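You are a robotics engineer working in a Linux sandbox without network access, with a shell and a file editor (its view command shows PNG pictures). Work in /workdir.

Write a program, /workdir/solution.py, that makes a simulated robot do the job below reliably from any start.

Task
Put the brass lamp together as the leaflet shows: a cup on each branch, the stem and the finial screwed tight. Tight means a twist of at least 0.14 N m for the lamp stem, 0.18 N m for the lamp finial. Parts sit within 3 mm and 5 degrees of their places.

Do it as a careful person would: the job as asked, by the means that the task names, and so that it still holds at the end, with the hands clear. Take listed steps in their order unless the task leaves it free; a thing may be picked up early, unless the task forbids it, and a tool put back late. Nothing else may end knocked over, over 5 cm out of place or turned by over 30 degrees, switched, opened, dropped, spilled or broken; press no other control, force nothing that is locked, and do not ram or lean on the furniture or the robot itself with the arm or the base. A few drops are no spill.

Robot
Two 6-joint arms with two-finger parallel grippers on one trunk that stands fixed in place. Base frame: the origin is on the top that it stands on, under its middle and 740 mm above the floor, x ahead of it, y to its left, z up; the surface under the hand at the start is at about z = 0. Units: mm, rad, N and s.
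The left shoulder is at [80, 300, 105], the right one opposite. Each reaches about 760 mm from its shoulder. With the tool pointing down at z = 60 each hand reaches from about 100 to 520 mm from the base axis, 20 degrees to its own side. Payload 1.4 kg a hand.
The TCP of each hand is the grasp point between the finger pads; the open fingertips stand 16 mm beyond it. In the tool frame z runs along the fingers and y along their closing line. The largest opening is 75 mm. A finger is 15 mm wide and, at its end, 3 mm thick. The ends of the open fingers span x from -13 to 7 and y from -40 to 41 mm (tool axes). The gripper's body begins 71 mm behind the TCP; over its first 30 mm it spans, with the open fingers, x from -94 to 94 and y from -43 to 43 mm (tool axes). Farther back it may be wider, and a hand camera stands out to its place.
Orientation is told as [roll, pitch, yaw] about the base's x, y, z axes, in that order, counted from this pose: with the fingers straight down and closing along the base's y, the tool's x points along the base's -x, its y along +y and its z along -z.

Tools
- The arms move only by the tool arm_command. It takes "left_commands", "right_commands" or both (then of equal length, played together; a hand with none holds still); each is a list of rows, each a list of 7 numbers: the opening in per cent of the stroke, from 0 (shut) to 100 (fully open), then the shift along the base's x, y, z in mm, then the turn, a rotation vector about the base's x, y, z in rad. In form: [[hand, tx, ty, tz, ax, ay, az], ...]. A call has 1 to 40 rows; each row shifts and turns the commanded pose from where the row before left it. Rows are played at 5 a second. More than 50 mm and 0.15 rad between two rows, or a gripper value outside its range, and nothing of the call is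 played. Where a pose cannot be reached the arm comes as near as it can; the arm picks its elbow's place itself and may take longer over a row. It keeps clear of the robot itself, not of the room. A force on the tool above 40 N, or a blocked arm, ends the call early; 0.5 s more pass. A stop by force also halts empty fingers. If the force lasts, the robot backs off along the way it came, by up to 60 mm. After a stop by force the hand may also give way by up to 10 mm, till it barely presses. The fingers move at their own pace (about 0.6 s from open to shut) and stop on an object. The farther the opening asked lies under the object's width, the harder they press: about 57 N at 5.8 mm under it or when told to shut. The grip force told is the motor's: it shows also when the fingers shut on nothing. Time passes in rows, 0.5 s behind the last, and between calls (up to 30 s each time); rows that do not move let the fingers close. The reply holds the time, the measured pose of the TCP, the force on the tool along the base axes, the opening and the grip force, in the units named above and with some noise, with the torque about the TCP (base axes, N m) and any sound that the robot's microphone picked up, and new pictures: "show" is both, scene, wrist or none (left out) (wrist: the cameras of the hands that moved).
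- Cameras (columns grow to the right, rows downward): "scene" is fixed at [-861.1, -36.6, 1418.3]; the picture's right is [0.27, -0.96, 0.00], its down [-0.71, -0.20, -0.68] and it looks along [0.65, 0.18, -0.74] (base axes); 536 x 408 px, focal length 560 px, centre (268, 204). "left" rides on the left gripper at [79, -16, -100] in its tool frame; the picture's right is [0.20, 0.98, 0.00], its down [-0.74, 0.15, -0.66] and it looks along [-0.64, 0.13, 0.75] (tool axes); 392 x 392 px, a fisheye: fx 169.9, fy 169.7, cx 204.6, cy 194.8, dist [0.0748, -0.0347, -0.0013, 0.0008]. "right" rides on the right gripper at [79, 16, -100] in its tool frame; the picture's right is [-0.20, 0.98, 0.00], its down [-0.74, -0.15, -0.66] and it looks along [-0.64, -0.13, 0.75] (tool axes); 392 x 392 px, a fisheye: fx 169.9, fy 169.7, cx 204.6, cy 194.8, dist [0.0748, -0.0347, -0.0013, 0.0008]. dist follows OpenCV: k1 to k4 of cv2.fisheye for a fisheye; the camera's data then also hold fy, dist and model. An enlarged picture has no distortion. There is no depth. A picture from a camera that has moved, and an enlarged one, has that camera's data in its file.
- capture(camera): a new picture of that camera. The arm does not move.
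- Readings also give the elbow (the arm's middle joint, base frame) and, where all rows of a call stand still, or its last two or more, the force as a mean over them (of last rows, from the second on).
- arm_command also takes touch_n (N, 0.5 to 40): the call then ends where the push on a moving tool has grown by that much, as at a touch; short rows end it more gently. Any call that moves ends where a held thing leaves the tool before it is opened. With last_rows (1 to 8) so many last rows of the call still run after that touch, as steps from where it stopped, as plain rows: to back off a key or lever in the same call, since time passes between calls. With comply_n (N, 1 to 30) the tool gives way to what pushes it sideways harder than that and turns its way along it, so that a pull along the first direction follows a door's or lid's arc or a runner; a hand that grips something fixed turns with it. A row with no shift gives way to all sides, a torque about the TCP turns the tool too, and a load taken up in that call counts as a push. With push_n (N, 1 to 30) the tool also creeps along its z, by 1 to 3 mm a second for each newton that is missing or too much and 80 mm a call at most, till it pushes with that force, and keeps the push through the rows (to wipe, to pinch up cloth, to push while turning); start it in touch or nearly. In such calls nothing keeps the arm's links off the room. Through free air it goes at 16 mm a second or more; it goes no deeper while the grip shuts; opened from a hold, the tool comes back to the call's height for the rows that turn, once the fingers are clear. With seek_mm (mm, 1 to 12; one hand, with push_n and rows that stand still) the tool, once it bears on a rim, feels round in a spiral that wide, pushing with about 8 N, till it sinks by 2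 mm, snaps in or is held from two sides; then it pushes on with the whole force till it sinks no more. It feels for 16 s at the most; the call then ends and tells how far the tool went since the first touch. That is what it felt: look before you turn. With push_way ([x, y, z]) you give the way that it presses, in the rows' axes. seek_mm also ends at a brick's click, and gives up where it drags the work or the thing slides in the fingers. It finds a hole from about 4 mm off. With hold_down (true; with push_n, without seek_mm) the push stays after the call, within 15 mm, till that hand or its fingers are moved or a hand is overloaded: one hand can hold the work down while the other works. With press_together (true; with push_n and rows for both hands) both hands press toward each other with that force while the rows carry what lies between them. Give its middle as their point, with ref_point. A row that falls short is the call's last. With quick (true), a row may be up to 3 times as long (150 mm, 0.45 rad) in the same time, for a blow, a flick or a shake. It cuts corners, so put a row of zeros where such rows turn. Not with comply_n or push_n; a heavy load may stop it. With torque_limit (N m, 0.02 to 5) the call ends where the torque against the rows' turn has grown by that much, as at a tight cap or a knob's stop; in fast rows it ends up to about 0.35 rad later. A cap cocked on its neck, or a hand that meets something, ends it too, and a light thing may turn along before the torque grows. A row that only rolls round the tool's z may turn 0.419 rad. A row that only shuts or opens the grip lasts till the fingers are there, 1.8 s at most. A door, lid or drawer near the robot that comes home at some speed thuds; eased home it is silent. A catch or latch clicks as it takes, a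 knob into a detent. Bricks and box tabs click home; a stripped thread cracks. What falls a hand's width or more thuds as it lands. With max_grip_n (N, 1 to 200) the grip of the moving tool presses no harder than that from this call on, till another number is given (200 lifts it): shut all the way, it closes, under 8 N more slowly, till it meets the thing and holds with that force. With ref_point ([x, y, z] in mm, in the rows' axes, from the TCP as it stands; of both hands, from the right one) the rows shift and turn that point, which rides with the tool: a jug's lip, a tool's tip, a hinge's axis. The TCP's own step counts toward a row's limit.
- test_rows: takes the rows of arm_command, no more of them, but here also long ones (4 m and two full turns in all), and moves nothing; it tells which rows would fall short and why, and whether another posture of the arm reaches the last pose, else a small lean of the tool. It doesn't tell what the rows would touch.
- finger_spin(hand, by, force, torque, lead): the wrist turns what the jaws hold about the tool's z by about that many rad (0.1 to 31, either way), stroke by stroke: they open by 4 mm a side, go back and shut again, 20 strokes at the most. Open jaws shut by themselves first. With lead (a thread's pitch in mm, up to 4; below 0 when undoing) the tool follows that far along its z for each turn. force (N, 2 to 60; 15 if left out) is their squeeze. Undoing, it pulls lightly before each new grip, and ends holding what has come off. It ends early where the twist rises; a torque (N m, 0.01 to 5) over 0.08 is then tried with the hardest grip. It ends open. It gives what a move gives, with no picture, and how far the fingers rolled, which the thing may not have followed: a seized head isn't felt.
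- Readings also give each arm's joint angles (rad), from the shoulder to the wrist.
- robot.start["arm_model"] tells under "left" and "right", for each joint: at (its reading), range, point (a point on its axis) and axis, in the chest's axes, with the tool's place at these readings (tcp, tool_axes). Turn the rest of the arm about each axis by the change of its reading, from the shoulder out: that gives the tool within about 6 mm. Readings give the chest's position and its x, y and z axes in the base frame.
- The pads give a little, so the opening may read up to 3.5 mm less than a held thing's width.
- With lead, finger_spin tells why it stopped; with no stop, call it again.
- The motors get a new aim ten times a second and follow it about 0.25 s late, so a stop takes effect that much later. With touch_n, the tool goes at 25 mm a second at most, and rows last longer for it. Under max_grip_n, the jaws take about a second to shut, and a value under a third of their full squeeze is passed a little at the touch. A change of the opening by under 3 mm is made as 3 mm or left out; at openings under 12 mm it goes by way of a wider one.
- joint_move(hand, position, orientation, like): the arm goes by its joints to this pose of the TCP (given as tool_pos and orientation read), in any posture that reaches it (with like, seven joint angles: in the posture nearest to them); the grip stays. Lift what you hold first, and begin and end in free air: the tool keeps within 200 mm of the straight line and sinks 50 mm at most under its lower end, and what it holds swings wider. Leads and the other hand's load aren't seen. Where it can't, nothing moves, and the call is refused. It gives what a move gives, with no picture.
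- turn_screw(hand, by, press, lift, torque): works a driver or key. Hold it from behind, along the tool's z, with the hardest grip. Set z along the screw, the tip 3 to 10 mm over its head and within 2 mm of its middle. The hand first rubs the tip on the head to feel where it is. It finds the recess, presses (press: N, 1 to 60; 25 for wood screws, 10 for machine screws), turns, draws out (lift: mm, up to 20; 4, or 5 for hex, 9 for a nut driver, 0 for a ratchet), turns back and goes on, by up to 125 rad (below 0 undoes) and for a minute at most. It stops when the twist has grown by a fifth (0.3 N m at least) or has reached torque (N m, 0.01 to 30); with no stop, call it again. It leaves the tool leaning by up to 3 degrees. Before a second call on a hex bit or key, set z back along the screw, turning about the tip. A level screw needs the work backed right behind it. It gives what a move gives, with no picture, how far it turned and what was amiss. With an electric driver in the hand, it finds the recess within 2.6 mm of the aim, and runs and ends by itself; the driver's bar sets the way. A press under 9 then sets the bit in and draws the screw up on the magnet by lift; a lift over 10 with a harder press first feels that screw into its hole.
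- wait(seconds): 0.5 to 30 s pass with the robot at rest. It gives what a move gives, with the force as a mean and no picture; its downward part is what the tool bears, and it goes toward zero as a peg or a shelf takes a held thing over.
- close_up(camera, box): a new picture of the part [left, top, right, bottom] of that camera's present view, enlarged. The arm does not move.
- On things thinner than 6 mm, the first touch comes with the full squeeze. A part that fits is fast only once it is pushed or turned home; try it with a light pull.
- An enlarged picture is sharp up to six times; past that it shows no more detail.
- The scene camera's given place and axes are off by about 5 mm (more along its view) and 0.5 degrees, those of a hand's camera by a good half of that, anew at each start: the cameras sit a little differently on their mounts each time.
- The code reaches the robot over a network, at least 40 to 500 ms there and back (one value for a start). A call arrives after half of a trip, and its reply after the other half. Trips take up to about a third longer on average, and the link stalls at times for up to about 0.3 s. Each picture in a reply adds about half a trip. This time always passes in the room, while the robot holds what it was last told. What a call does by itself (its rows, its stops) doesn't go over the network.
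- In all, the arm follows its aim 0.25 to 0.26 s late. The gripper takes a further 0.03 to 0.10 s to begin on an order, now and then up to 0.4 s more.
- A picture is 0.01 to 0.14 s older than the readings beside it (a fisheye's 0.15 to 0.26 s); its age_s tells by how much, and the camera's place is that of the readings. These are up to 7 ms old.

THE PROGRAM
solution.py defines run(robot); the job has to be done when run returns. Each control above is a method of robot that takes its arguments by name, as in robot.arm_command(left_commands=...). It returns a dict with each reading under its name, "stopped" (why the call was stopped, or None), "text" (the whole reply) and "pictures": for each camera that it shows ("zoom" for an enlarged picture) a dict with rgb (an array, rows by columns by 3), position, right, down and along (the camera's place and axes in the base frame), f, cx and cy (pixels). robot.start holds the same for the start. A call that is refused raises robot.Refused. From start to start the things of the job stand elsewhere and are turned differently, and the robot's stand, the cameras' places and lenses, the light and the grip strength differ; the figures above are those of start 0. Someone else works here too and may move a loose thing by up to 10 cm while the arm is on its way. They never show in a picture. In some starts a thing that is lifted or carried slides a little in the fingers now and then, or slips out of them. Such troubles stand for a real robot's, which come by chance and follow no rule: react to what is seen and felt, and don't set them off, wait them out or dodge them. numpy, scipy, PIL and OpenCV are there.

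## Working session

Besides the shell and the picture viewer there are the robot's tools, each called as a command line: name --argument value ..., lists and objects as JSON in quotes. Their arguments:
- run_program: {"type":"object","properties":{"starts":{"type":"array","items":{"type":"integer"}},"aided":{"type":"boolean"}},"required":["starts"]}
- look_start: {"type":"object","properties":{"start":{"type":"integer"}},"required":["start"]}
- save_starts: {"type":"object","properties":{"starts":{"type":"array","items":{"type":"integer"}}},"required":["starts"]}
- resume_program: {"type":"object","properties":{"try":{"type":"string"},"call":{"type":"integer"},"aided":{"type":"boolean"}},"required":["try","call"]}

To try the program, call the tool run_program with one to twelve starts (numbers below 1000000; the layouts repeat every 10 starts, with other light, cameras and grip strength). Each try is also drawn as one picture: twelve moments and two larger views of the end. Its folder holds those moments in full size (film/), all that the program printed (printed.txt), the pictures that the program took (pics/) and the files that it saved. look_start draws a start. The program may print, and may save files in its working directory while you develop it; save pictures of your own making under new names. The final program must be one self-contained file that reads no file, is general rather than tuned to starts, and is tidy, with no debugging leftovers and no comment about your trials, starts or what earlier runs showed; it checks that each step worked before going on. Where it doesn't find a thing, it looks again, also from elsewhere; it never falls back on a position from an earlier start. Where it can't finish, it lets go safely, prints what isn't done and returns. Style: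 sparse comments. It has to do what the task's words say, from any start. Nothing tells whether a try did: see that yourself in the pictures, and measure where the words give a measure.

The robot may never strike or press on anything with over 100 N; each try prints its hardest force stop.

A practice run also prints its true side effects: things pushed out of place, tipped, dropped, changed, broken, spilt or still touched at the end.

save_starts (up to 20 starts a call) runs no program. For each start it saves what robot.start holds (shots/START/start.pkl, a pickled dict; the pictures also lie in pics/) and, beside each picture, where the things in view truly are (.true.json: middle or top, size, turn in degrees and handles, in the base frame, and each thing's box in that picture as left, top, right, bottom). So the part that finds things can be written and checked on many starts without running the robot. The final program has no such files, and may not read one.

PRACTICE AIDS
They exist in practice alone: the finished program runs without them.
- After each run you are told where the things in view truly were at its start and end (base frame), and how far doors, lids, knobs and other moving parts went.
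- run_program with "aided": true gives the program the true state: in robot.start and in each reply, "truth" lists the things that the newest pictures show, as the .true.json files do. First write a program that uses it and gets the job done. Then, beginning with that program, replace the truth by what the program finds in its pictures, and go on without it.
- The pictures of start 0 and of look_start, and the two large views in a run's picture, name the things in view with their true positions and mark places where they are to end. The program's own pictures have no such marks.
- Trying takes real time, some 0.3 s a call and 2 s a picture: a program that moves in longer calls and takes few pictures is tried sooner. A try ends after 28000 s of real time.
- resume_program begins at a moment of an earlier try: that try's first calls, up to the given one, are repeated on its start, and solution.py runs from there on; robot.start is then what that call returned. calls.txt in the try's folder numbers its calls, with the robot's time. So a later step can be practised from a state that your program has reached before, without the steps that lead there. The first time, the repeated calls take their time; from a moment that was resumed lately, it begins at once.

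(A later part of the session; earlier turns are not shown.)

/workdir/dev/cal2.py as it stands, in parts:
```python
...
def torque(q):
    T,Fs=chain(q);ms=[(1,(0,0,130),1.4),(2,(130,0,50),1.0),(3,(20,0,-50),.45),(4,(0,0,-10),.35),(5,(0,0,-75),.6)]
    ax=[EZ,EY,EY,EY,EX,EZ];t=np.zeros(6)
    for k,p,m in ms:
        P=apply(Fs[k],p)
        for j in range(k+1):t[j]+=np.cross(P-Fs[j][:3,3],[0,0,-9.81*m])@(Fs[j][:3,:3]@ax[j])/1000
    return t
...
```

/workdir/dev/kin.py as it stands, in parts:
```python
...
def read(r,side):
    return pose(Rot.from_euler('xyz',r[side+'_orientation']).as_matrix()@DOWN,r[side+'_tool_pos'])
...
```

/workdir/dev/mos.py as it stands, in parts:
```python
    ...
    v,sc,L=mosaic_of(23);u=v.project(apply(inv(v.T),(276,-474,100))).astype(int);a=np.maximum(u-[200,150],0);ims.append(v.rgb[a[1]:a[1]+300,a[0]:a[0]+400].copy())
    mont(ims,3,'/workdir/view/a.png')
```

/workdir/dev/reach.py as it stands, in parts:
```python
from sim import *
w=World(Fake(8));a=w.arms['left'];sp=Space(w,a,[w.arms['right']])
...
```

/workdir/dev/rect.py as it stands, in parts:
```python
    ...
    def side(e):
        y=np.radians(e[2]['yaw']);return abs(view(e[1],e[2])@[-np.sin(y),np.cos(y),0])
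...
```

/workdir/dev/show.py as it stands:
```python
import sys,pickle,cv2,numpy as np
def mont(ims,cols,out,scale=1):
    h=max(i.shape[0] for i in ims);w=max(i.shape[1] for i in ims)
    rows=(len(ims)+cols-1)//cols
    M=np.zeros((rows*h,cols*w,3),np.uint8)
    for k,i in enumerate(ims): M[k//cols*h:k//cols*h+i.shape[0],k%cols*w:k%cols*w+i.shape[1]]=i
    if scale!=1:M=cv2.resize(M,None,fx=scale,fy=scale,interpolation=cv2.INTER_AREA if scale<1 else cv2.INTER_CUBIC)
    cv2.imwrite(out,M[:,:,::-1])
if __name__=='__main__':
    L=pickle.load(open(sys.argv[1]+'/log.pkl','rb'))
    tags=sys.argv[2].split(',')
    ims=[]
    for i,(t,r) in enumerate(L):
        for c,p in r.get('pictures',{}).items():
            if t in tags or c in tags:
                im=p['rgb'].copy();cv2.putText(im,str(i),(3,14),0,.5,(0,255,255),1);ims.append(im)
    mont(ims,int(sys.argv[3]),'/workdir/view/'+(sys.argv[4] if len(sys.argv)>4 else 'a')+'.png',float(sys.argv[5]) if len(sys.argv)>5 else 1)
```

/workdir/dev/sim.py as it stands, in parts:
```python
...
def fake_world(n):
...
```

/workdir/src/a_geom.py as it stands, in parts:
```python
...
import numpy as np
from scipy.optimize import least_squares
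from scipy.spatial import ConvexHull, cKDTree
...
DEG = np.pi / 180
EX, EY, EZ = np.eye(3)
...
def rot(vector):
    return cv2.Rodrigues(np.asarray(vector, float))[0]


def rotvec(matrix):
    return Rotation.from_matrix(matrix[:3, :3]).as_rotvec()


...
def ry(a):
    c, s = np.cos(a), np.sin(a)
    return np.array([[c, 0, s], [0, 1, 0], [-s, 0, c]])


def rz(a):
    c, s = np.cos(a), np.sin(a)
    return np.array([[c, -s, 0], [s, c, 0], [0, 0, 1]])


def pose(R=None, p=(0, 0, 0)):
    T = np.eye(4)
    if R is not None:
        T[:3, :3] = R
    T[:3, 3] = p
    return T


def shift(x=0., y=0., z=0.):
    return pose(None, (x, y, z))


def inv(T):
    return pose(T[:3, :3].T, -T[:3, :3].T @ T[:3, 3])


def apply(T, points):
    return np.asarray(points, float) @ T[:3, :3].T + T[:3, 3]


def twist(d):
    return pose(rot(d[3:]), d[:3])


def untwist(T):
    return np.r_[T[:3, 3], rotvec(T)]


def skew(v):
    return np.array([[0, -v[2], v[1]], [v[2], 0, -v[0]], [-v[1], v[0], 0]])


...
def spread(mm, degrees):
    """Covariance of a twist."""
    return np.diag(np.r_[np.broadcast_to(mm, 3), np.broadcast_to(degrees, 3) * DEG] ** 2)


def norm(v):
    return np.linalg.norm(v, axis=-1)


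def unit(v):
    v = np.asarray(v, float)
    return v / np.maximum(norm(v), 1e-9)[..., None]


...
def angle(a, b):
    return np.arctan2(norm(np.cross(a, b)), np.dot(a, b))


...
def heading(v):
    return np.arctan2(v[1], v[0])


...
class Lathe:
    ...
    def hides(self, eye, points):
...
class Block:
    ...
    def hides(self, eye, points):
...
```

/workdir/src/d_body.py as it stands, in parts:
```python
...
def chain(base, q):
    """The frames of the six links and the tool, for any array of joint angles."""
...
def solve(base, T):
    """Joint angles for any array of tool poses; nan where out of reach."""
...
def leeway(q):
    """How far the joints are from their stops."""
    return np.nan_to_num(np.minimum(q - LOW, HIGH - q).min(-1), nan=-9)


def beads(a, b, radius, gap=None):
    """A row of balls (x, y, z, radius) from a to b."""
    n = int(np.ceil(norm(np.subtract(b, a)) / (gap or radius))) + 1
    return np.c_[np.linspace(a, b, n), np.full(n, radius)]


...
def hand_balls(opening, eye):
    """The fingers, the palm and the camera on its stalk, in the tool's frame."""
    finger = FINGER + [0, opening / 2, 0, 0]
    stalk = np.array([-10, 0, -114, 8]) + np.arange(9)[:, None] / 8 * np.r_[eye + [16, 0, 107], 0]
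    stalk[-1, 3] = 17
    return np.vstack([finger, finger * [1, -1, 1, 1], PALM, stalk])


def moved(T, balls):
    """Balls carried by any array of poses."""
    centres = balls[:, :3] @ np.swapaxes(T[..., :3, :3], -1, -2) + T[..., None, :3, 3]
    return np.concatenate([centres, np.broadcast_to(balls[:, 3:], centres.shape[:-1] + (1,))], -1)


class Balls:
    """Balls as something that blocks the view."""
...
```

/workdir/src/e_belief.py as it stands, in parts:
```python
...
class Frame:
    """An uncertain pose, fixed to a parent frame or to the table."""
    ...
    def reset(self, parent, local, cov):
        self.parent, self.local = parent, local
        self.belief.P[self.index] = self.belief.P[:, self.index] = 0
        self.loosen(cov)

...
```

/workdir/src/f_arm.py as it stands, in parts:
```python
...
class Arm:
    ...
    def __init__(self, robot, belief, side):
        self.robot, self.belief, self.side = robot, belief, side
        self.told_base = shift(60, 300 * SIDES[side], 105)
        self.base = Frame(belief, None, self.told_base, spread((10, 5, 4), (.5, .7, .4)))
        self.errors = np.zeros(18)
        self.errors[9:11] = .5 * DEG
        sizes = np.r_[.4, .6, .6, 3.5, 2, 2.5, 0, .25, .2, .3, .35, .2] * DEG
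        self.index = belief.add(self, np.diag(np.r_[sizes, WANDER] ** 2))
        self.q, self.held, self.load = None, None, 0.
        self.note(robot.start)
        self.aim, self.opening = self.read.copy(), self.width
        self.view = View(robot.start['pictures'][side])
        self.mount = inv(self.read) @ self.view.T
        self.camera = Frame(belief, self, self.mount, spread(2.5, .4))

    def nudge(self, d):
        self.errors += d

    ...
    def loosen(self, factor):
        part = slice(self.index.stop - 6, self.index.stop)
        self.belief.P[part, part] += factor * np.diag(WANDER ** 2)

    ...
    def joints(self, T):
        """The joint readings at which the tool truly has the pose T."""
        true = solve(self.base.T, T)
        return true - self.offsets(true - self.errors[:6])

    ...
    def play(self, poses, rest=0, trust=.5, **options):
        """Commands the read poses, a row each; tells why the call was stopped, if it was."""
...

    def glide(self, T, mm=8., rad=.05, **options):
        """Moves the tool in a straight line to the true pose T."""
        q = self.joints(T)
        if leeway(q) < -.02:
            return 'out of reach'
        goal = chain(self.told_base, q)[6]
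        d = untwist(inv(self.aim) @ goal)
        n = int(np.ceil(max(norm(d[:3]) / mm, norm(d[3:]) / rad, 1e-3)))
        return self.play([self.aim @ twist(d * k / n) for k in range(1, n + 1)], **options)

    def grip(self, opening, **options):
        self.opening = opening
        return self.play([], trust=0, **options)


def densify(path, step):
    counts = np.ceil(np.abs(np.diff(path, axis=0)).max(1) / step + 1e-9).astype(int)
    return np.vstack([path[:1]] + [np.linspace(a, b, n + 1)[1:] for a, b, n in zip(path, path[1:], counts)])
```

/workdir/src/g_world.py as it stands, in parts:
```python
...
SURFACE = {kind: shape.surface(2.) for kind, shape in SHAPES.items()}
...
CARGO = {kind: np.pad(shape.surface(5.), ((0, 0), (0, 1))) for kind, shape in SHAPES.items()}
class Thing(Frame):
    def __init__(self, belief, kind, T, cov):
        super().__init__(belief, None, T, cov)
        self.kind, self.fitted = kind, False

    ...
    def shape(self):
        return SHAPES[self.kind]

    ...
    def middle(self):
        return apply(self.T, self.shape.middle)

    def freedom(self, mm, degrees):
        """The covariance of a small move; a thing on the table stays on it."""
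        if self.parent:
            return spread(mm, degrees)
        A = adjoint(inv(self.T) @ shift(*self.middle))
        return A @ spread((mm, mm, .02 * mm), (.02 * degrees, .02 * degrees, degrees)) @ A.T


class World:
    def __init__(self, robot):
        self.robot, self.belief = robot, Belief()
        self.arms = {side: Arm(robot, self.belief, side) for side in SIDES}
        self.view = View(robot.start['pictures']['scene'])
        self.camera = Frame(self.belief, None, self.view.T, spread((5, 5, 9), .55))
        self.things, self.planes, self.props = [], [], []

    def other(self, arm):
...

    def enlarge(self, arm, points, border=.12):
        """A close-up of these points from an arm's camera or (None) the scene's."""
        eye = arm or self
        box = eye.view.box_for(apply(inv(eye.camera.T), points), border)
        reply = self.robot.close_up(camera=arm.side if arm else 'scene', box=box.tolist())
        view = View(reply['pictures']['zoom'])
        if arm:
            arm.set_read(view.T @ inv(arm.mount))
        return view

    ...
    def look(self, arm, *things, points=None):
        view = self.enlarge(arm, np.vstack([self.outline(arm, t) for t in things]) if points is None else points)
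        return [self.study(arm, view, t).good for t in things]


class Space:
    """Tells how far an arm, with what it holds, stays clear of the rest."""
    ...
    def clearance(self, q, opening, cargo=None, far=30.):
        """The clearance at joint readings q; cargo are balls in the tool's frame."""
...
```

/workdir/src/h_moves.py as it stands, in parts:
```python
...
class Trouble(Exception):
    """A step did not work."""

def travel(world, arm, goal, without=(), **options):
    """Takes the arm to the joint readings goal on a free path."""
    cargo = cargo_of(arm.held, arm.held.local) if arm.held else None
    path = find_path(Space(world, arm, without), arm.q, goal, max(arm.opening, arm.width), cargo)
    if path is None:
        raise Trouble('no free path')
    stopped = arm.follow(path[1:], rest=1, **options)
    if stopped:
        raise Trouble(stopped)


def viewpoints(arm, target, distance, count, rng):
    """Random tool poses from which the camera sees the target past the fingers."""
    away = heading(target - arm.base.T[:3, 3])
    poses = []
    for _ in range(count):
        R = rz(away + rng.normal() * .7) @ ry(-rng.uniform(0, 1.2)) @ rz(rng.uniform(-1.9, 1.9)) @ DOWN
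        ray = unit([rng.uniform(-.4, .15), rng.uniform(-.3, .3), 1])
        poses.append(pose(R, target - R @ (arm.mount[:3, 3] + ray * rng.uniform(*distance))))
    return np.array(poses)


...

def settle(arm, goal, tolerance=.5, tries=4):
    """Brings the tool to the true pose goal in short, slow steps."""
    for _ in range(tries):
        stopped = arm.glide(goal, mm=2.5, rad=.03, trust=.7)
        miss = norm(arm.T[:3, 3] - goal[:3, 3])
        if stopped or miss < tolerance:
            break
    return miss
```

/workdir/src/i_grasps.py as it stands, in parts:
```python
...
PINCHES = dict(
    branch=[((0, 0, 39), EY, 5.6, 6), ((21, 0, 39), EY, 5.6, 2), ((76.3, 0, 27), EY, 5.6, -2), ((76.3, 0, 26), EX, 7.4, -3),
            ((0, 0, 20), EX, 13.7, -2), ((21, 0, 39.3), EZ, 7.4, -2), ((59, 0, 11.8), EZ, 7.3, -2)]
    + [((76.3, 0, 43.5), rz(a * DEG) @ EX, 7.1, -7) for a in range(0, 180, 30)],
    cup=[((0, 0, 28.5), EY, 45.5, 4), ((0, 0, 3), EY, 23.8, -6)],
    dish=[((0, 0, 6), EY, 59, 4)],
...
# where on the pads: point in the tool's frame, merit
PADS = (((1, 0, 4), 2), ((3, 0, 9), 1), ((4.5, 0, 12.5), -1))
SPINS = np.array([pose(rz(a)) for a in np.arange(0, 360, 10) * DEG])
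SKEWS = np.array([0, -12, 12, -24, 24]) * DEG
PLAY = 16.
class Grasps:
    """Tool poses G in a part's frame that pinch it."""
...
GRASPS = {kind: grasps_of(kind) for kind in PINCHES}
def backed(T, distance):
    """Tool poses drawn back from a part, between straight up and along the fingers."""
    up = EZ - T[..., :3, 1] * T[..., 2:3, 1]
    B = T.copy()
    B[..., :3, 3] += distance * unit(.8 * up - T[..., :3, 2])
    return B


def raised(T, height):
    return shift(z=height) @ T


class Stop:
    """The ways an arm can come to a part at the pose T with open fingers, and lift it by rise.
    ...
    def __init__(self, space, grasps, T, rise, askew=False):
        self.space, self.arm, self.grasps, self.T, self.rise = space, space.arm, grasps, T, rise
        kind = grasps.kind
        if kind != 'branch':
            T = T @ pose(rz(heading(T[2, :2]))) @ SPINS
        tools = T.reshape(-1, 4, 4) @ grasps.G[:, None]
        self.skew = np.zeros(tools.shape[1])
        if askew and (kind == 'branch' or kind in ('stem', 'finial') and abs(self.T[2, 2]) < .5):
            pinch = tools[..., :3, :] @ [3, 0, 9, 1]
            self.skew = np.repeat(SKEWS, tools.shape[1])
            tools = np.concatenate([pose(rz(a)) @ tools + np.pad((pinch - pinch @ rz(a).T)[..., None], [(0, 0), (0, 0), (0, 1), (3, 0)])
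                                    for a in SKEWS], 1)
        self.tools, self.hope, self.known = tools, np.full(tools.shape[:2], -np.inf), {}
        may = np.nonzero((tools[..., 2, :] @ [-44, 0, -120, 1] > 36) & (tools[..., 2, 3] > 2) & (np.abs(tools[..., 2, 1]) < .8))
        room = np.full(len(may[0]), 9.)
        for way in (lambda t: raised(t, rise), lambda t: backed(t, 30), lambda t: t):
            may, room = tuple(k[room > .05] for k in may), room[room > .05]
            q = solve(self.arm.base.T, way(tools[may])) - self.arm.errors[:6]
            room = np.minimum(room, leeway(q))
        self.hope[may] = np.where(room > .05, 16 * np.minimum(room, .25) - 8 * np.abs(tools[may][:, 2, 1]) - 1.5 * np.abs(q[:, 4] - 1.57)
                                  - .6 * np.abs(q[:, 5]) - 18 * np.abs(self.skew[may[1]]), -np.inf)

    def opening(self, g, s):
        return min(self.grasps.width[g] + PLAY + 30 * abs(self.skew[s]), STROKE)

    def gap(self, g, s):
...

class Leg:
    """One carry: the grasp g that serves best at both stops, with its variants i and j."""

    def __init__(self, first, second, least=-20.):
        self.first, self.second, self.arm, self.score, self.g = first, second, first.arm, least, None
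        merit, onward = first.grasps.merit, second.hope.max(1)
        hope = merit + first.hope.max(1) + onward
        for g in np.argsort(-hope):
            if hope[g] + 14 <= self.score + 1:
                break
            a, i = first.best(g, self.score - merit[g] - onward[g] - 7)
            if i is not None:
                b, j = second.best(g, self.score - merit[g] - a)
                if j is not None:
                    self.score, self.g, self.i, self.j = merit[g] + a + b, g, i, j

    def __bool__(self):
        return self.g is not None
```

```bash
cd /workdir; python - <<'E'
s=open('src/f_arm.py').read()
a=s.index('    def glide(');b=s.index('    def grip(')
s=s[:a]+'''    def glide(self, *goals, mm=8., rad=.05, **options):
        """Moves the tool along straight lines through true poses."""
        q = self.joints(np.array(goals))
        if leeway(q).min() < -.02:
            return 'out of reach'
        poses = [self.aim]
        for goal in chain(self.told_base, q)[:, 6]:
            start = poses[-1]
            d = untwist(inv(start) @ goal)
            n = int(np.ceil(max(norm(d[:3]) / mm, norm(d[3:]) / rad, 1e-3)))
            poses += [start @ twist(d * k / n) for k in range(1, n + 1)]
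        return self.play(poses[1:], **options)

'''+s[b:]
s=s.replace("self.q, self.held, self.load = None, None, 0.","self.q, self.held, self.load, self.calibrated = None, None, 0., False")
open('src/f_arm.py','w').write(s)

s=open('src/i_grasps.py').read()
a=s.index("        self.skew = np.zeros(tools.shape[1])");b=s.index("        self.tools, self.hope")
s=s[:a]+'''        turns = [np.zeros(3)]
        if askew and (kind == 'branch' or kind in ('stem', 'finial') and abs(self.T[2, 2]) < .5):
            turns += [a * axis for a in SKEWS for axis in ([EZ, self.T[:3, 0]] if kind == 'branch' else [EZ])]
        self.skew = np.repeat(norm(np.array(turns)), tools.shape[1])
        pinch = tools[..., :3, :] @ [3, 0, 9, 1]
        tools = np.array([pose(rot(turn)) @ tools for turn in turns])
        tools[..., :3, 3] += pinch - tools[..., :3, :] @ [3, 0, 9, 1]
        tools = np.concatenate(tools, 1)
'''+s[b:]
s=s.replace("SKEWS = np.array([0, -12, 12, -24, 24]) * DEG","SKEWS = np.array([-12, 12, -24, 24]) * DEG")
s=s.replace("((4.5, 0, 12.5), -1))","((4.5, 0, 12.5), -1), ((4.8, 0, 14.3), -4))")
s=s.replace(" & (np.abs(tools[..., 2, 1]) < .8))",")")
s=s.replace("18 * np.abs(self.skew[may[1]])","18 * self.skew[may[1]]").replace("30 * abs(self.skew[s])","30 * self.skew[s]")
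open('src/i_grasps.py','w').write(s)

s=open('src/h_moves.py').read()
a=s.index('def viewpoints');b=s.index('def settle')
s=s[:a]+'''def viewpoints(world, arm, target, distance, margin):
    """Joint readings from which the camera sees the target past the fingers."""
    rng, poses = world.rng, []
    for _ in range(200):
        R = rz(heading(target - arm.base.T[:3, 3]) + rng.normal() * .7) @ ry(-rng.uniform(0, 1.2)) @ rz(rng.uniform(-1.9, 1.9)) @ DOWN
        ray = unit([rng.uniform(-.4, .15), rng.uniform(-.3, .3), 1])
        poses.append(pose(R, target - R @ (arm.mount[:3, 3] + ray * rng.uniform(*distance))))
    q = arm.joints(np.array(poses))
    q = q[leeway(q) > .08]
    return q[Space(world, arm).clearance(q, arm.opening, far=margin + 5) > margin] if len(q) else q


def go_to_any(world, arm, choices):
    for q in choices[:4]:
        try:
            travel(world, arm, q)
            return True
        except Trouble:
            pass
    return False


def calibrate(world, arm):
    """Looks at the foot from varied postures to learn the arm's errors."""
    seen, good = [arm.q], 0
    for _ in range(16):
        q = viewpoints(world, arm, world.foot.middle, *(((200, 330), 45) if good < 2 else ((170, 300), 25)))
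        if len(q) and go_to_any(world, arm, q[np.argsort(.45 * norm(q - arm.q) - cdist(q, seen).min(1))]):
            seen.append(arm.q)
            good += world.look(arm, world.foot)[0]
        if good == 10:
            break
    if good < 4:
        raise Trouble('the hand camera does not see the foot')
    arm.calibrated = True


def park(world, arm):
    """Folds an arm up where it is out of the way."""
    q = np.array([(a, *rest, np.pi / 2, 0) for a in np.arange(-120, 121, 15) * DEG for rest in ((-.5, 1.75, 1.3), (-.75, 1.9, 1.45))])
    q = q[Space(world, arm).clearance(q, arm.opening, far=45) > 40]
    balls = arm.balls(q, arm.opening)
    busy = np.array([world.foot.middle, world.other(arm).base.T[:3, 3] / 3 + [150, 0, 0]])
    room = norm(balls[:, :, None, :2] - busy[:, :2]).min((1, 2))
    sights = apply(world.foot.T, CARGO['foot'][::20, :3] + [0, 0, 60])
    cost = [Balls(b).hides(world.camera.T[:3, 3], sights).mean() for b in balls] - np.minimum(room, 300) / 200 + .3 * np.abs(q[:, 0])
    if len(q) and np.abs(arm.q - q[np.argmin(cost)]).max() > .1:
        go_to_any(world, arm, q[np.argsort(cost)])


def make_room(world, arm, *places):
    """Parks the other arm if it is near these places."""
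    other = world.other(arm)
    way = np.vstack([beads(arm.base.T[:3, 3], p, 50) for p in places])
    if cdist(other.balls(other.q, other.width)[:2 * len(FINGER) + len(PALM), :2], way[:, :2]).min() < 200:
        park(world, other)


'''+s[b:]
open('src/h_moves.py','w').write(s)
s=open('src/g_world.py').read()
s=s.replace("        self.things, self.planes, self.props = [], [], []\n","        self.table = Frame(self.belief, None, np.eye(4), spread(0, 0))\n        self.things, self.planes, self.props, self.rng = [], [], [], np.random.default_rng(1)\n")
s=s.replace("        self.kind, self.fitted = kind, False","        self.kind, self.seat, self.moves = kind, None, 0")
s=s.replace("        if self.parent:\n            return spread(mm, degrees)","        if self.parent or self.propped:\n            return spread(mm, degrees)").replace("self.kind, self.seat, self.moves = kind, None, 0","self.kind, self.seat, self.propped, self.moves = kind, None, False, 0")
open('src/g_world.py','w').write(s)
E
cat > src/j_handle.py <<'E'
# ---------------------------------------------------------------- picking up and fitting

class Seat:
    """Where a part goes: on host at local, entered from depth above; a thread bites at the height bite."""

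    def __init__(self, kind, host, local, depth=0., bite=0.):
        self.kind, self.host, self.local, self.depth, self.bite = kind, host, local, depth, bite
        self.part, self.done = None, False

    @property
    def T(self):
        return self.host.T @ self.local

    def offset(self, thing):
        """A part's sideways offset, its height and its tilt (with its turn, for a branch)."""
        D = inv(self.T) @ thing.T
        return norm(D[:2, 3]), D[2, 3], norm(rotvec(D)) if self.kind == 'branch' else angle(D[:3, 2], EZ)

    def holds(self, thing, height=0.):
        aside, above, tilt = self.offset(thing)
        return aside < 2.5 and -2.5 < above < height + 2 and tilt < 4.5 * DEG


def must(stopped):
    if stopped:
        raise Trouble(stopped)


def sight(world, arm, thing):
    """Looks for a thing where it should be, then a little farther round."""
    if world.look(arm, thing)[0]:
        return True
    thing.loosen(thing.freedom(4, 7))
    return world.look(arm, thing)[0] or world.look(None, thing)[0]


def approach(world, arm, thing, tool, opening):
    """Brings the open fingers round a thing; the tool's pose follows what is seen on the way."""
    planned, relative = thing.T, inv(thing.T) @ tool
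    arm.opening = opening
    far = arm.joints(np.array([backed(tool, 70), backed(tool, 50)]))
    stages = (70, 30, 12) if leeway(far).min() > .04 and Space(world, arm).clearance(far, opening).min() > 8 else (30, 12)
    travel(world, arm, arm.joints(backed(tool, stages[0])))
    for distance in stages:
        if distance != stages[0]:
            must(arm.glide(backed(thing.T @ relative, distance), rest=1))
        if not (sight(world, arm, thing) if distance == stages[0] else world.look(arm, thing)[0] or sight(world, arm, thing)):
            world.forget(thing)
            raise Trouble(f'the {thing.kind} is not where it was')
        if norm(apply(thing.T, thing.shape.hull) - apply(planned, thing.shape.hull)).max() > 7:
            raise Replan
    must(arm.glide(thing.T @ relative, mm=4))
    settle(arm, thing.T @ relative, .9, 2)


def pick(world, leg, thing):
    arm, stop, g = leg.arm, leg.first, leg.g
    approach(world, arm, thing, stop.tools[g, leg.i], stop.opening(g, leg.i))
    arm.grip(0, rest=3)
    trace('gripped', thing.kind, stop.grasps.width[g], arm.width, arm.squeeze)
    if not max(stop.grasps.width[g] - 6, 1.5) < arm.width < stop.grasps.width[g] + 4:
        arm.grip(stop.opening(g, leg.i), rest=3)
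        arm.glide(backed(arm.T, 30))
        thing.loosen(thing.freedom(3, 5))
        raise Trouble(f'missed the {thing.kind}')
    askew = stop.skew[leg.i] / DEG
    thing.reset(arm, inv(stop.grasps.G[g]), spread(1.2 + .12 * askew, 2 + .25 * askew))
    thing.moves += 1
    arm.hold(thing)
    must(arm.glide(raised(arm.T, 25), mm=6, rest=1))
    check_hold(world, arm)
    trace('in hand', untwist(stop.grasps.G[g] @ thing.local) / [1, 1, 1, DEG, DEG, DEG], arm.width, arm.force)


def check_hold(world, arm):
    """Sees how the held thing sits in the fingers now."""
    if not arm.still_holds():
        raise Trouble(f'lost the {arm.held.kind}')
    arm.held.loosen(spread(.3, 1.))
    if not sight(world, arm, arm.held):
        arm.held.loosen(spread(6, 18))
        if not sight(world, arm, arm.held):
            raise Trouble(f'cannot see how the {arm.held.kind} is held')


def over(T, arm, near):
    """The tool's pose that holds the thing at the pose T, a round one spun so that the tool is like near."""
    thing = arm.held
    if thing.kind != 'branch':
        R = T[:3, :3].T @ near[:3, :3] @ thing.local[:3, :3]
        T = T @ pose(rz(np.arctan2(R[1, 0] - R[0, 1], R[0, 0] + R[1, 1])))
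    return T @ inv(thing.local)


def bring(world, arm, seat, near):
    """Carries the held thing to just above its seat; returns the tool's pose by the thing's height."""
    def goal(height):
        return over(raised(seat.T, height), arm, near)

    def usable(*heights):
        q = arm.joints(np.array([goal(h) for h in heights]))
        if leeway(q).min() < .01 or Space(world, arm).clearance(q, arm.width + 8).min() < .5:
            raise Replan

    usable(0, seat.depth + 16)
    travel(world, arm, arm.joints(goal(seat.depth + 16)))
    check_hold(world, arm)
    usable(0, seat.depth + 16)
    return goal


def line_up(world, arm, seat, goal):
    thing, host = arm.held, seat.host
    mouth = apply(seat.T, 22 * np.r_[np.eye(3), -np.eye(3)] + [0, 0, seat.depth])
    world.foot.loosen(world.foot.freedom(.3, .3))
    if not (world.look(arm, host)[0] | world.look(None, host)[0]):
        world.foot.loosen(world.foot.freedom(4, 4))
        world.look(None, world.foot)
        world.look(arm, host)
    for height in (6, 3):
        settle(arm, goal(seat.depth + height), .8, 2)
        points = np.vstack([mouth, apply(thing.T, thing.shape.hull)])
        world.look(None, thing, host, points=points)
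        if not world.look(arm, thing, host, points=points)[0]:
            check_hold(world, arm)
    settle(arm, goal(seat.depth + 2), .45)
    trace('lined up', np.round(seat.offset(thing), 2))


def work_down(arm, seat, goal, height, press):
    """Lowers the held thing to a height; where it catches, it is eased round in small circles."""
    for radius in (0, 1.2, 2.2, 3.2):
        T = goal(height - press - radius)
        way = [shift(radius * np.cos(a), radius * np.sin(a)) @ T for a in np.arange(20 if radius else 0) * np.pi / 5]
        must(arm.glide(*way, T, mm=1.5 if height > seat.depth - 8 else 3, trust=0, rest=2))
        trace('lowered', height, radius, np.round(seat.offset(arm.held), 2), arm.force, arm.torque)
        if seat.offset(arm.held)[1] < height + 1.3:
            return True
    return False


def let_go(arm, away=30):
    opening = min(arm.width + PLAY - 2, STROKE)
    arm.grip(opening, rest=2)
    arm.hold(None)
    if arm.glide(backed(arm.T, away), rest=1):
        arm.glide(raised(arm.T, 12), rest=1)


def insert(world, arm, seat, near):
    """Fits the held thing on its seat, lets go and sees that it sits there."""
    thing, goal = arm.held, bring(world, arm, seat, near)
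    for _ in range(3):
        line_up(world, arm, seat, goal)
        if work_down(arm, seat, goal, seat.depth - 4, 2) and work_down(arm, seat, goal, seat.bite, 1.5):
            break
        must(arm.glide(goal(seat.depth + 12), mm=3, rest=1))
        arm.loosen(6)
        check_hold(world, arm)
    else:
        raise Trouble(f'the {thing.kind} does not go home')
    spun = inv(seat.T) @ thing.T
    thing.reset(seat.host, seat.local @ pose(rz(heading(spun[:3, 0]) * (thing.kind != 'branch')), (0, 0, seat.bite)),
                spread((.5, .5, 1.5), (1, 1, 1)))
    thing.seat, seat.part = seat, thing
    let_go(arm)
    seen = sight(world, arm, thing)
    trace('placed', thing.kind, seen, np.round(seat.offset(thing), 2))
    if not seen:
        world.forget(thing)
        raise Trouble(f'the {thing.kind} did not stay on')
    world.look(None, thing)
    if not seat.holds(thing, seat.bite):
        thing.seat = seat.part = None
        raise Trouble(f'the {thing.kind} does not sit right')


def put_down(world, arm, T, near):
    thing, seat = arm.held, Seat(arm.held.kind, world.table, T)
    goal = bring(world, arm, seat, near)
    settle(arm, goal(5), .8, 2)
    world.look(arm, thing)
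    must(arm.glide(goal(-1.5), mm=1.5, trust=0, rest=2))
    lying = goal(0) @ thing.local
    thing.propped = False
    thing.reset(None, lying, spread(.1, .1))
    thing.loosen(thing.freedom(1.5, 3))
    let_go(arm)
    if not sight(world, arm, thing):
        world.forget(thing)
        raise Trouble(f'the {thing.kind} did not stay where it was put')


def stroke_grasp(world, arm, thing):
    """The grasp that can be swung farthest round a thing: its score, the tool's first pose, the width and the arc."""
    stop = Stop(Space(world, arm, [thing, world.other(arm)]), GRASPS[thing.kind], thing.seat.T, 4)
    hope = stop.grasps.merit + .8 * np.minimum((stop.hope > -np.inf).sum(1), 14)
    best = (-np.inf, None, 0, 0)
    for g in np.argsort(-hope)[:60]:
        if hope[g] <= best[0]:
            break
        free = [stop.hope[g, s] > -np.inf and stop.gap(g, s) > 3.5 for s in range(36)]
        n, s = max((next((n for n in range(14) if not free[s - n]), 14), s) for s in range(36))
        if n > 3 and stop.grasps.merit[g] + .8 * n > best[0]:
            best = (stop.grasps.merit[g] + .8 * n, stop.tools[g, s], stop.grasps.width[g], (n - 1) * 10 * DEG)
    return best


def screw(world, arm, thing, tool, width, arc):
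    """Turns a thing down its thread, stroke by stroke, until it twice stops the hand with the full twist."""
    seat, opening, stops = thing.seat, width + PLAY - 2, 0
    limit = TIGHT[thing.kind] + .08
    make_room(world, arm, thing.middle)
    start = inv(seat.T) @ tool
    approach(world, arm, thing, raised(tool, seat.offset(thing)[1]), opening)

    def turned(a, down=0.):
        return seat.T @ pose(rz(-a), (0, 0, max(seat.offset(thing)[1], 0) - down)) @ start

    for _ in range(int(5.5 * 2 * np.pi / arc)):
        settle(arm, turned(0), .6, 2)
        arm.grip(0, rest=3)
        if abs(arm.width - width + 1) > 5:
            raise Trouble(f'missed the {thing.kind}')
        angles = np.linspace(0, arc, int(arc / (.04 if stops else .09)) + 2)[1:]
        before = arm.torque[2]
        stopped = arm.glide(*[turned(a, .4 + .3 * a) for a in angles], rad=.12, trust=0, rest=1, torque_limit=limit)
        went = np.clip(-heading((inv(seat.T) @ arm.T @ inv(start))[:3, 0]), 0, arc)
        trace('stroke', round(went / DEG), stopped, before, arm.torque, arm.width, np.round(seat.offset(thing), 2))
        arm.grip(opening, rest=2)
        thing.nudge(np.array([0, 0, -min(PITCH * went / (2 * np.pi), max(seat.offset(thing)[1], 0)), 0, 0, 0]))
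        thing.loosen(spread((.1, .1, .3), .2))
        world.foot.loosen(world.foot.freedom(*((1.5, 2) if stopped else (.4, .4))))
        world.look(None, thing, world.foot)
        world.look(arm, thing)
        stops = stops + 1 if stopped and 'torque' in stopped and (went < .5 or not stops) else 0
        if stops >= 2 and seat.holds(thing, -.7):
            let_go(arm)
            return
        if stops > 3:
            break
        must(arm.glide(*[turned(a) for a in np.linspace(went, 0, int(went / .13) + 2)[1:]], mm=12, rad=.14, rest=1))
    let_go(arm)
    raise Trouble(f'the {thing.kind} does not get tight')
E
cat > src/k_plan.py <<'E'
# ---------------------------------------------------------------- what to do with a part

def finished_lamp(world):
    """Points on the parts that are not yet on the lamp, at their places."""
    return [apply(T, SURFACE[kind][::3]) for kind, T in lamp_poses(world.foot.T)]


def spots(world, thing, arms):
    """Free places on the table that suit these arms, the best first."""
    grid = np.stack(np.meshgrid(np.arange(60, 640, 20.), np.arange(-600, 600, 20.), [0.]), -1).reshape(-1, 3)
    taken = [apply(t.T, SURFACE[t.kind][::7]) for t in world.things if t is not thing]
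    taken = np.vstack(taken + world.props + finished_lamp(world) + [MAST[:, :3]] + [a.base.T[:3, 3] + beads(-100 * EY, 100 * EY, 20)[:, :3] for a in world.arms.values()])
    room = np.minimum(cKDTree(taken[:, :2]).query(grid[:, :2])[0], world.margin(grid)) - thing.shape.radius
    score = np.minimum(room, 70) - sum(.25 * np.maximum(np.abs(norm(grid - arm.base.T[:3, 3] * [1, 1, 0]) - 330) - 50, 0) for arm in arms)
    chosen = []
    for k in np.argsort(-score):
        if room[k] > 15 and all(norm(grid[k] - p) > 70 for p in chosen) and len(chosen) < 6:
            chosen.append(grid[k])
    return chosen


def lying_at(kind, spot, ways):
    """Poses of a part at rest on a spot."""
    for rest in RESTS[kind][:ways]:
        for a in range(0, 360, 30) if kind == 'branch' or abs(rest[2, 2]) < .9 else [0]:
            yield pose(rz(a * DEG), spot) @ rest


class Options:
    """The carries that are open to a thing, from where it is now."""

    def __init__(self, world, thing):
        self.world, self.thing, self.grasps = world, thing, GRASPS[thing.kind]
        self.holder = thing.parent if thing.parent in world.arms.values() else None
        self.spaces = {arm: Space(world, arm, [thing, world.other(arm)]) for arm in world.arms.values()}
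        if self.holder:
            self.here = {self.holder: InHand(self.holder)}
        else:
            self.here = {arm: Stop(space, self.grasps, thing.T, 25, True) for arm, space in self.spaces.items()}
            self.here = {arm: stop for arm, stop in self.here.items() if Leg(stop, ANYWHERE)}

    def toll(self, arm):
        return 0 if arm.calibrated else 7

    def to(self, T, rise, least=-20.):
        """The best carry to the pose T."""
        legs = [Leg(stop, Stop(self.spaces[arm], stop.grasps, T, rise), least + self.toll(arm)) for arm, stop in self.here.items()]
        return max(filter(None, legs), key=lambda leg: leg.score - self.toll(leg.arm), default=None)

    def by_table(self, seats, least):
        """The best carry to a spot from which the thing can go on to a seat later."""
        world, kind, best = self.world, self.thing.kind, None
        later = {arm: Space(world, arm, [self.thing, world.other(arm)], finished_lamp(world)[:5 if kind == 'branch' else None])
                 for arm in self.spaces}
        for arm in sorted(self.spaces, key=lambda a: norm(a.base.T[:3, 3] - world.foot.middle)):
            ends = [Stop(self.spaces[arm], self.grasps, seat.T, seat.depth + 16) for seat in seats]
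            for giver in sorted(self.here, key=lambda a: a is not arm):
                for spot in spots(world, self.thing, {arm, giver}):
                    for T in lying_at(kind, spot, 2 if kind in ('stem', 'finial') else 1):
                        start = Stop(later[arm], self.grasps, T, 25)
                        onward = max(Leg(start, end, least + self.toll(arm)).score for end in ends) - self.toll(arm)
                        leg = self.to(T, 16, least) if onward > least + .1 else None
                        if leg:
                            best, least = leg, min(onward, leg.score - self.toll(leg.arm))
                    if best and least > 12:
                        return best
        return best

    def nearer(self):
        """Any carry that leaves the thing in a handier place, upright if it can be."""
        for arm in self.here:
            for spot in spots(self.world, self.thing, {arm, self.world.arms['left' if self.world.foot.middle[1] > 0 else 'right']})[:3]:
                poses = list(lying_at(self.thing.kind, spot, 3))
                for k in np.lexsort((self.world.rng.random(len(poses)), [-round(T[2, 2], 1) for T in poses])):
                    leg = self.to(poses[k], 16)
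                    if leg:
                        return leg


def carry(world, thing, leg, seat=None):
    """Takes a thing to its seat or, without one, to the table."""
    arm, near = leg.arm, leg.second.tools[leg.g, leg.j]
    trace('carry', arm.side, thing.kind, thing.middle.round(), 'to', leg.second.T[:3, 3].round(), bool(seat), round(leg.score, 1), leg.first.grasps.width[leg.g])
    make_room(world, arm, thing.middle, near[:3, 3])
    if not arm.calibrated:
        make_room(world, arm, world.foot.middle)
        calibrate(world, arm)
        raise Replan
    if not arm.held:
        pick(world, leg, thing)
    if seat:
        insert(world, arm, seat, near)
    else:
        put_down(world, arm, leg.second.T, near)


def rake(world, thing):
    """Draws a thing that is too far off for a pinch toward the robot with the shut fingers."""
    arm = min(world.arms.values(), key=lambda a: norm(a.base.T[:3, 3] - thing.middle))
    if not arm.calibrated:
        make_room(world, arm, world.foot.middle)
        calibrate(world, arm)
    make_room(world, arm, thing.middle)
    space, points = Space(world, arm, [thing]), apply(thing.T, SURFACE[thing.kind])
    centre, tree, best = points.mean(0), cKDTree(points), (-np.inf, None)
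    out = unit((centre - arm.base.T[:3, 3]) * [1, 1, 0])
    fingers = hand_balls(0, arm.mount[:3, 3])[:2 * len(FINGER)]
    line = points[np.abs((points - centre) @ np.cross(EZ, out)) < 5]
    for tilt in np.arange(30, 80, 3) * DEG:
        for roll in np.arange(-110, 111, 20) * DEG:
            R = rz(heading(out)) @ ry(-tilt) @ rz(roll) @ DOWN
            for beyond in range(-6, 20, 4):
                tip = centre * [1, 1, 0] + out * (((line - centre) @ out).max() + beyond)
                tools = np.array([pose(R, tip + z * EZ - R @ [5, 0, 16]) for z in np.arange(3, line[:, 2].max(), 1.5)])
                tools = tools[leeway(solve(arm.base.T, tools)) > 0]
                balls = moved(tools, fingers)
                tools = tools[(tree.query(balls[..., :3], distance_upper_bound=20)[0] - balls[..., 3]).min(-1) > .5]
                for T in tools:
                    score = -apply(T, [5, 0, 16])[2] + .15 * beyond
                    if score <= best[0]:
                        break
                    way = np.array([raised(T, 25), T, shift(*-45 * out) @ T, shift(*-90 * out) @ T])
                    q = arm.joints(way)
                    if leeway(q).min() > .02 and space.clearance(q, 0).min() > 4:
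                        best = (score, way)
    if best[1] is None:
        raise Trouble(f'the {thing.kind} is out of reach')
    way = inv(thing.T) @ best[1]
    trace('rake', best[0], best[1][1])
    arm.opening = 0
    travel(world, arm, arm.joints(best[1][0]))
    if sight(world, arm, thing) and norm((thing.T @ way[1] - best[1][1])[:3, 3]) < 12:
        way = shift(*(thing.T @ way[1] - best[1][1])[:3, 3]) @ best[1]
        settle(arm, way[1], 1., 2)
        arm.glide(raised(way[2], -1.5), raised(way[3], -1.5), mm=3.5, trust=0, rest=2)
        arm.glide(shift(*-20 * out) @ raised(arm.T, 45), rest=3)
    thing.moves += 1
    world.forget(thing)
E
cat > src/m_main.py <<'E'
# ---------------------------------------------------------------- the job

TIGHT = dict(stem=.14, finial=.18)
PITCH = 1.25
COUNTS = dict(foot=1, branch=5, cup=5, stem=1, dish=1, spacer=1, bowl=1, finial=1)
# kind: its host, its poses on the host, the depth of the fit, the height where a thread bites
JOINTS = dict(
    branch=('foot', [pose(rz(k * 72 * DEG)) @ shift(30, 0, 87) for k in range(5)], 20, 0),
    cup=('branch', [shift(76.3, 0, 37.1)], 12.1, 0),
    stem=('foot', [shift(z=109)], 10, 3.4),
    dish=('stem', [shift(z=75.7)], 63.1, 0),
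    spacer=('stem', [shift(z=85.7)], 53.1, 0),
    bowl=('stem', [shift(z=107.7)], 31.1, 0),
    finial=('stem', [shift(z=129.8)], 9, 3.4),
)


def lamp_poses(foot):
    poses = [('foot', foot)]
    for kind, (host, places, _, _) in JOINTS.items():
        poses += [(kind, T @ place) for name, T in list(poses) if name == host for place in places]
    return poses[1:]


def seats_of(world, kind):
    host, places, depth, bite = JOINTS[kind]
    hosts = [t for t in world.things if t.kind == host and (t.seat or t is world.foot)]
    return [t.seats.setdefault((kind, k), Seat(kind, t, place, depth, bite)) for t in hosts for k, place in enumerate(places)]


def loose(world, kind):
    return [t for t in world.things if t.kind == kind and not t.seat]


def advance(world, kind, seats):
    """Makes the next carry toward filling these empty seats."""
    things = [arm.held for arm in world.arms.values() if arm.held] or loose(world, kind)
    if not things:
        raise Trouble(f'no {kind} found')
    options = [Options(world, thing) for thing in things]
    if things[0].kind != kind:
        return relocate(world, options[0])
    legs = [[o.to(seat.T, seat.depth + 16) for seat in seats] for o in options]
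    scores = np.array([[leg.score - o.toll(leg.arm) if leg else -30 for leg in row] for o, row in zip(options, legs)])
    i, j = max(zip(*linear_sum_assignment(np.clip(scores, 0, 20) + .01 * scores, maximize=True)), key=lambda pair: scores[pair])
    trace('scores', scores.round().tolist())
    if scores[i, j] < 8 - 8 * things[i].moves:
        i = max(range(len(things)), key=lambda k: bool(options[k].here) + .001 * scores[k].max() - .1 * things[k].moves)
        j = np.argmax(scores[i])
        detour = options[i].by_table(seats, max(scores[i, j] + 5, -15))
        if detour:
            return carry(world, things[i], detour)
    if legs[i][j]:
        return carry(world, things[i], legs[i][j], seats[j])
    relocate(world, options[i])


def relocate(world, options):
    if not options.here:
        return rake(world, options.thing)
    leg = options.nearer()
    if not leg:
        raise Trouble(f'no place for the {options.thing.kind}')
    carry(world, options.thing, leg)


def hemmed_in(world):
    """The loose things that no hand could take once the lamp has grown."""
    lamp, found = finished_lamp(world), []
    for thing in [t for kind in JOINTS for t in loose(world, kind)]:
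        others = [t for t in world.things if t.kind in JOINTS and not t.seat] + list(world.arms.values())
        stops = (Stop(Space(world, arm, others, lamp[:5 if thing.kind == 'branch' else None]), GRASPS[thing.kind], thing.T, 25, True)
                 for arm in world.arms.values())
        if not thing.moves and not any(Leg(stop, ANYWHERE, 2) for stop in stops):
            found.append(thing)
    return sorted(found, key=lambda t: norm(t.middle[:2] - world.foot.middle[:2]))


def clear_round_foot(world):
    """Moves one thing that the lamp would hem in; tells whether there was one."""
    for thing in [arm.held for arm in world.arms.values() if arm.held] or hemmed_in(world):
        options = Options(world, thing)
        host, places, depth, _ = JOINTS[thing.kind]
        seats = [Seat(thing.kind, world.table, T, depth) for kind, T in lamp_poses(world.foot.T) if kind == thing.kind]
        leg = options.by_table(seats[:2], -15)
        if leg:
            carry(world, thing, leg)
        else:
            relocate(world, options)
        return True
    return False


def tighten(world, seat):
    thing = seat.part
    choices = [(stroke_grasp(world, arm, thing), arm) for arm in world.arms.values()]
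    (score, *grasp), arm = max(choices, key=lambda c: c[0][0] + 7 * c[1].calibrated)
    if score == -np.inf:
        raise Trouble(f'no hand can turn the {thing.kind}')
    if not arm.calibrated:
        make_room(world, arm, thing.middle)
        calibrate(world, arm)
    screw(world, arm, thing, *grasp)
    seat.done = True


def next_step(world):
    """Does the next thing that the lamp lacks; tells whether there was one."""
    for kind in JOINTS:
        seats = seats_of(world, kind)
        empty = [seat for seat in seats if not seat.part]
        if empty:
            if len(loose(world, kind)) < len(empty):
                search(world)
            advance(world, kind, empty)
            return True
        if kind in TIGHT and not seats[0].done:
            tighten(world, seats[0])
            return True
    return False


def recover(world):
    """Gets the hands clear after a step has failed."""
    for arm in world.arms.values():
        if arm.held and not arm.still_holds():
            world.forget(arm.held)
            arm.hold(None)
            world.robot.wait(seconds=2)
        if not arm.held and arm.width < arm.opening - 3 or arm.squeeze > 10 and not arm.held:
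            arm.grip(min(arm.width + PLAY, STROKE), rest=3)


def keep_at(world, step, patience):
    """Repeats a step until it has nothing left to do."""
    for _ in range(120):
        try:
            if not step(world):
                return True
        except Replan:
            trace('replan')
        except Trouble as trouble:
            print('Trouble:', trouble)
            patience -= 1
            recover(world)
            if patience < 0:
                break
    return False
E
python - <<'E'
s=open('src/i_grasps.py').read()
s=s.replace('''class Leg:''','''class InHand:
    """Stands for the first stop when the thing is held already."""

    def __init__(self, arm):
        self.arm, self.hope = arm, np.zeros((1, 1))
        self.grasps = Grasps(arm.held.kind, [inv(arm.held.local)], [arm.width], [6])

    def best(self, g, least):
        return 7, 0


class Anywhere:
    """Stands for a second stop that any grasp suits."""
    hope = np.zeros((1, 1))

    def best(self, g, least):
        return 0, 0


ANYWHERE = Anywhere()


class Leg:''')
s=s.replace("merit, onward = first.grasps.merit, second.hope.max(1)","merit = first.grasps.merit\n        onward = second.hope.max(1) + 0 * merit")
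open('src/i_grasps.py','w').write(s)
s=open('src/h_moves.py').read()
s=s.replace('''def travel(''','''class Replan(Exception):
    """Things are not as they were when the step was planned."""


def travel(''')
open('src/h_moves.py','w').write(s)
s=open('src/f_arm.py').read()
s=s.replace('''        return self.play([], trust=0, **options)
''','''        return self.play([], trust=0, **options)

    def hold(self, thing):
        self.held, self.load, self.held_width = thing, MASS[thing.kind] if thing else 0., self.width

    def still_holds(self):
        return self.width > max(1.5, .4 * self.held_width)
''')
open('src/f_arm.py','w').write(s)
s=open('src/g_world.py').read()
s=s.replace("self.kind, self.seat, self.propped, self.moves = kind, None, False, 0","self.kind, self.seat, self.seats, self.propped, self.moves = kind, None, {}, False, 0")
s=s.replace('''    def enlarge(self''','''    def forget(self, thing):
        """Drops a thing that is not where it was believed to be."""
        self.things.remove(thing)
        self.last_seen = thing.middle
        if thing.seat:
            thing.seat.part, thing.seat.done = None, False

    def margin(self, points):
        """How far points lie inside the table's edge."""
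        return -(points[..., :2] @ self.edges[:, :2].T + self.edges[:, 2]).max(-1)

    def enlarge(self''')
open('src/g_world.py','w').write(s)
s=open('src/a_geom.py').read()
s=s.replace("import least_squares","import least_squares, linear_sum_assignment")
open('src/a_geom.py','w').write(s)
E
cd dev; cat > dry.py <<'E'
from sim import *
import sys
def search(w):pass
def carry(w,t,leg,seat=None):
    T=leg.second.tools[leg.g,leg.j]@inv(leg.first.grasps.G[leg.g]);leg.arm.calibrated=True
    out.append('%s%s%s%s:%.0f'%('' if leg.arm.side=='left' else 'R',t.kind[:3],'' if seat else '(%d,%d>%d,%d,%d)'%(*t.middle[:2],*T[:2,3],angle(T[:3,2],EZ)/DEG),'' if abs(leg.first.grasps.width[leg.g]-PINCHES[t.kind][0][2])<.1 else '[%d]'%leg.first.grasps.width[leg.g],leg.score))
    t.moves+=1
    if seat:t.reset(seat.host,seat.local,spread(1,1));t.seat=seat;seat.part=t
    else:t.reset(None,T,spread(1,1))
def travel(w,a,q):
    t=w.rk;out.append('RAKE');t.reset(None,shift(*(-45*unit((t.middle-a.base.T[:3,3])*[1,1,0])))@t.T,spread(1,1));raise Replan
_rake=rake
def rake(w,t):w.rk=t;_rake(w,t)
def make_room(*a):pass
def screw(w,a,t,tool,width,arc):out.append('%s arc%d w%d'%(a.side[0],arc/DEG,width))
def trace(*a):
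    if a[0]=='rake':out.append('tip%.0f'%a[1])
def recover(w):pass
for n in map(int,sys.argv[1:]):
    w=fake_world(n);w.edges=np.array([[1,0,-900],[-1,0,-100],[0,1,-750],[0,-1,-500.]]);w.edges=np.vstack([w.edges,np.r_[-w.planes[0][:2],-w.planes[0][3]+200]])
    w.arms['left'].calibrated=True;out=[];t0=time.time()
    r=keep_at(w,clear_round_foot,0);out.append('|%.0fs'%(time.time()-t0));r=keep_at(w,next_step,0)
    print(n,r,'%.0fs'%(time.time()-t0),*out,flush=True)
E
sed -i 's/^from sim import \*/exec(open("lib.py").read());exec(open("sim.py").read().split("if __name__")[0].replace("from lib import *",""))/' dry.py
export OMP_NUM_THREADS=1; (timeout 550 python dry.py 8 2 4 6 0 > /tmp/d1 2>&1 &  timeout 550 python dry.py 1 3 5 7 9 > /tmp/d2 2>&1; wait); cat /tmp/d1 /tmp/d2
```

```text
8 True 82s |26s bra:28 bra:28 bra:25 bra:20 bra[7]:6 cup:28 cup:28 cup:28 cup:28 cup:27 ste:12 l arc119 w29 dis:20 spa(281,307>320,560,0):18 spa:22 bow:25 fin:22 l arc90 w26
Trouble: the finial is out of reach
Trouble: the finial is out of reach
2 False 84s cup(432,15>280,580,0):28 |37s bra:28 bra:26 bra:25 bra:13 bra(663,507>62,558,7)[7]:5 bra[7]:5 cup:28 cup:28 cup:27 cup:27 cup:26 ste:14 l arc130 w29 dis:20 spa:22 bow:25
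4 True 99s cup(490,37>280,580,0):28 |40s bra:28 bra:27 bra:25 bra[7]:7 bra[7]:5 cup:28 cup:28 cup:28 cup:27 cup:26 ste:19 l arc130 w29 dis:18 spa:22 bow:25 fin(663,269>274,565,92):20 fin:24 l arc110 w26
6 True 124s |23s bra:30 bra:28 bra:27 bra:26 Rbra:21 cup:28 Rcup:28 Rcup:28 Rcup:28 cup:27 ste:25 l arc130 w29 dis:19 spa:22 Rbow:25 fin:21 l arc110 w26
0 True 69s |16s bra:30 bra:28 bra:28 bra:25 bra:21 cup:28 cup:28 cup:27 cup:27 cup:23 ste:25 l arc130 w29 dis:20 spa:22 bow:25 fin:13 l arc90 w26
1 True 130s |23s bra:29 bra:28 bra:28 bra:23 bra(497,686>100,63,7):24 Rbra:30 Rcup:28 cup:28 cup:28 Rcup:28 Rcup:28 ste(431,76>374,439,91):24 ste:25 l arc130 w29 dis:16 spa:16 bow:25 fin(674,535>154,45,92)[58]:11 Rfin:25 l arc100 w26
Trouble: the finial is out of reach
Trouble: the finial is out of reach
3 False 141s |55s bra:29 bra:22 bra[7]:7 bra[7]:5 bra(595,280>317,518,7)[7]:5 bra:26 cup:28 cup:28 cup:28 cup:28 cup:27 ste:19 l arc130 w29 dis:20 spa:22 bow:25
Trouble: the finial is out of reach
5 True 139s cup(486,56>239,520,0):25 spa(557,130>140,580,0):22 |44s bra:29 bra:28 bra:24 bra:20 bra(620,373>218,-117,7):27 Rbra:25 cup:28 Rcup:28 cup:28 cup:27 cup:26 ste[27]:19 l arc119 w29 dis:20 spa:22 bow:25 tip-25 RAKE fin(755,351>300,580,0)[23]:4 fin[23]:25 l arc100 w26
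7 True 85s |19s bra:28 bra:28 bra:26 bra:24 bra:19 cup:28 cup:28 cup:28 cup:27 cup:22 ste(586,306>334,519,91):24 ste:24 l arc119 w29 dis:20 spa(479,132>280,580,0):20 spa:22 bow:25 fin:19 l arc100 w26
```

```bash
cd /workdir/dev; export OMP_NUM_THREADS=1; cat > t.py <<'E'
from lib import *
from show import mont
ims=[]
for n in range(20):
    s=pickle.load(open(f'../shots/{n}/start.pkl','rb'));rgb=s['pictures']['scene']['rgb']
    im=cv2.resize(rgb,None,fx=.7,fy=.7,interpolation=cv2.INTER_AREA);cv2.putText(im,str(n),(3,14),0,.5,(0,255,255),1);ims.append(im)
mont(ims,5,'/workdir/view/a.png')
E
python t.py
```

```text
(no output)
```

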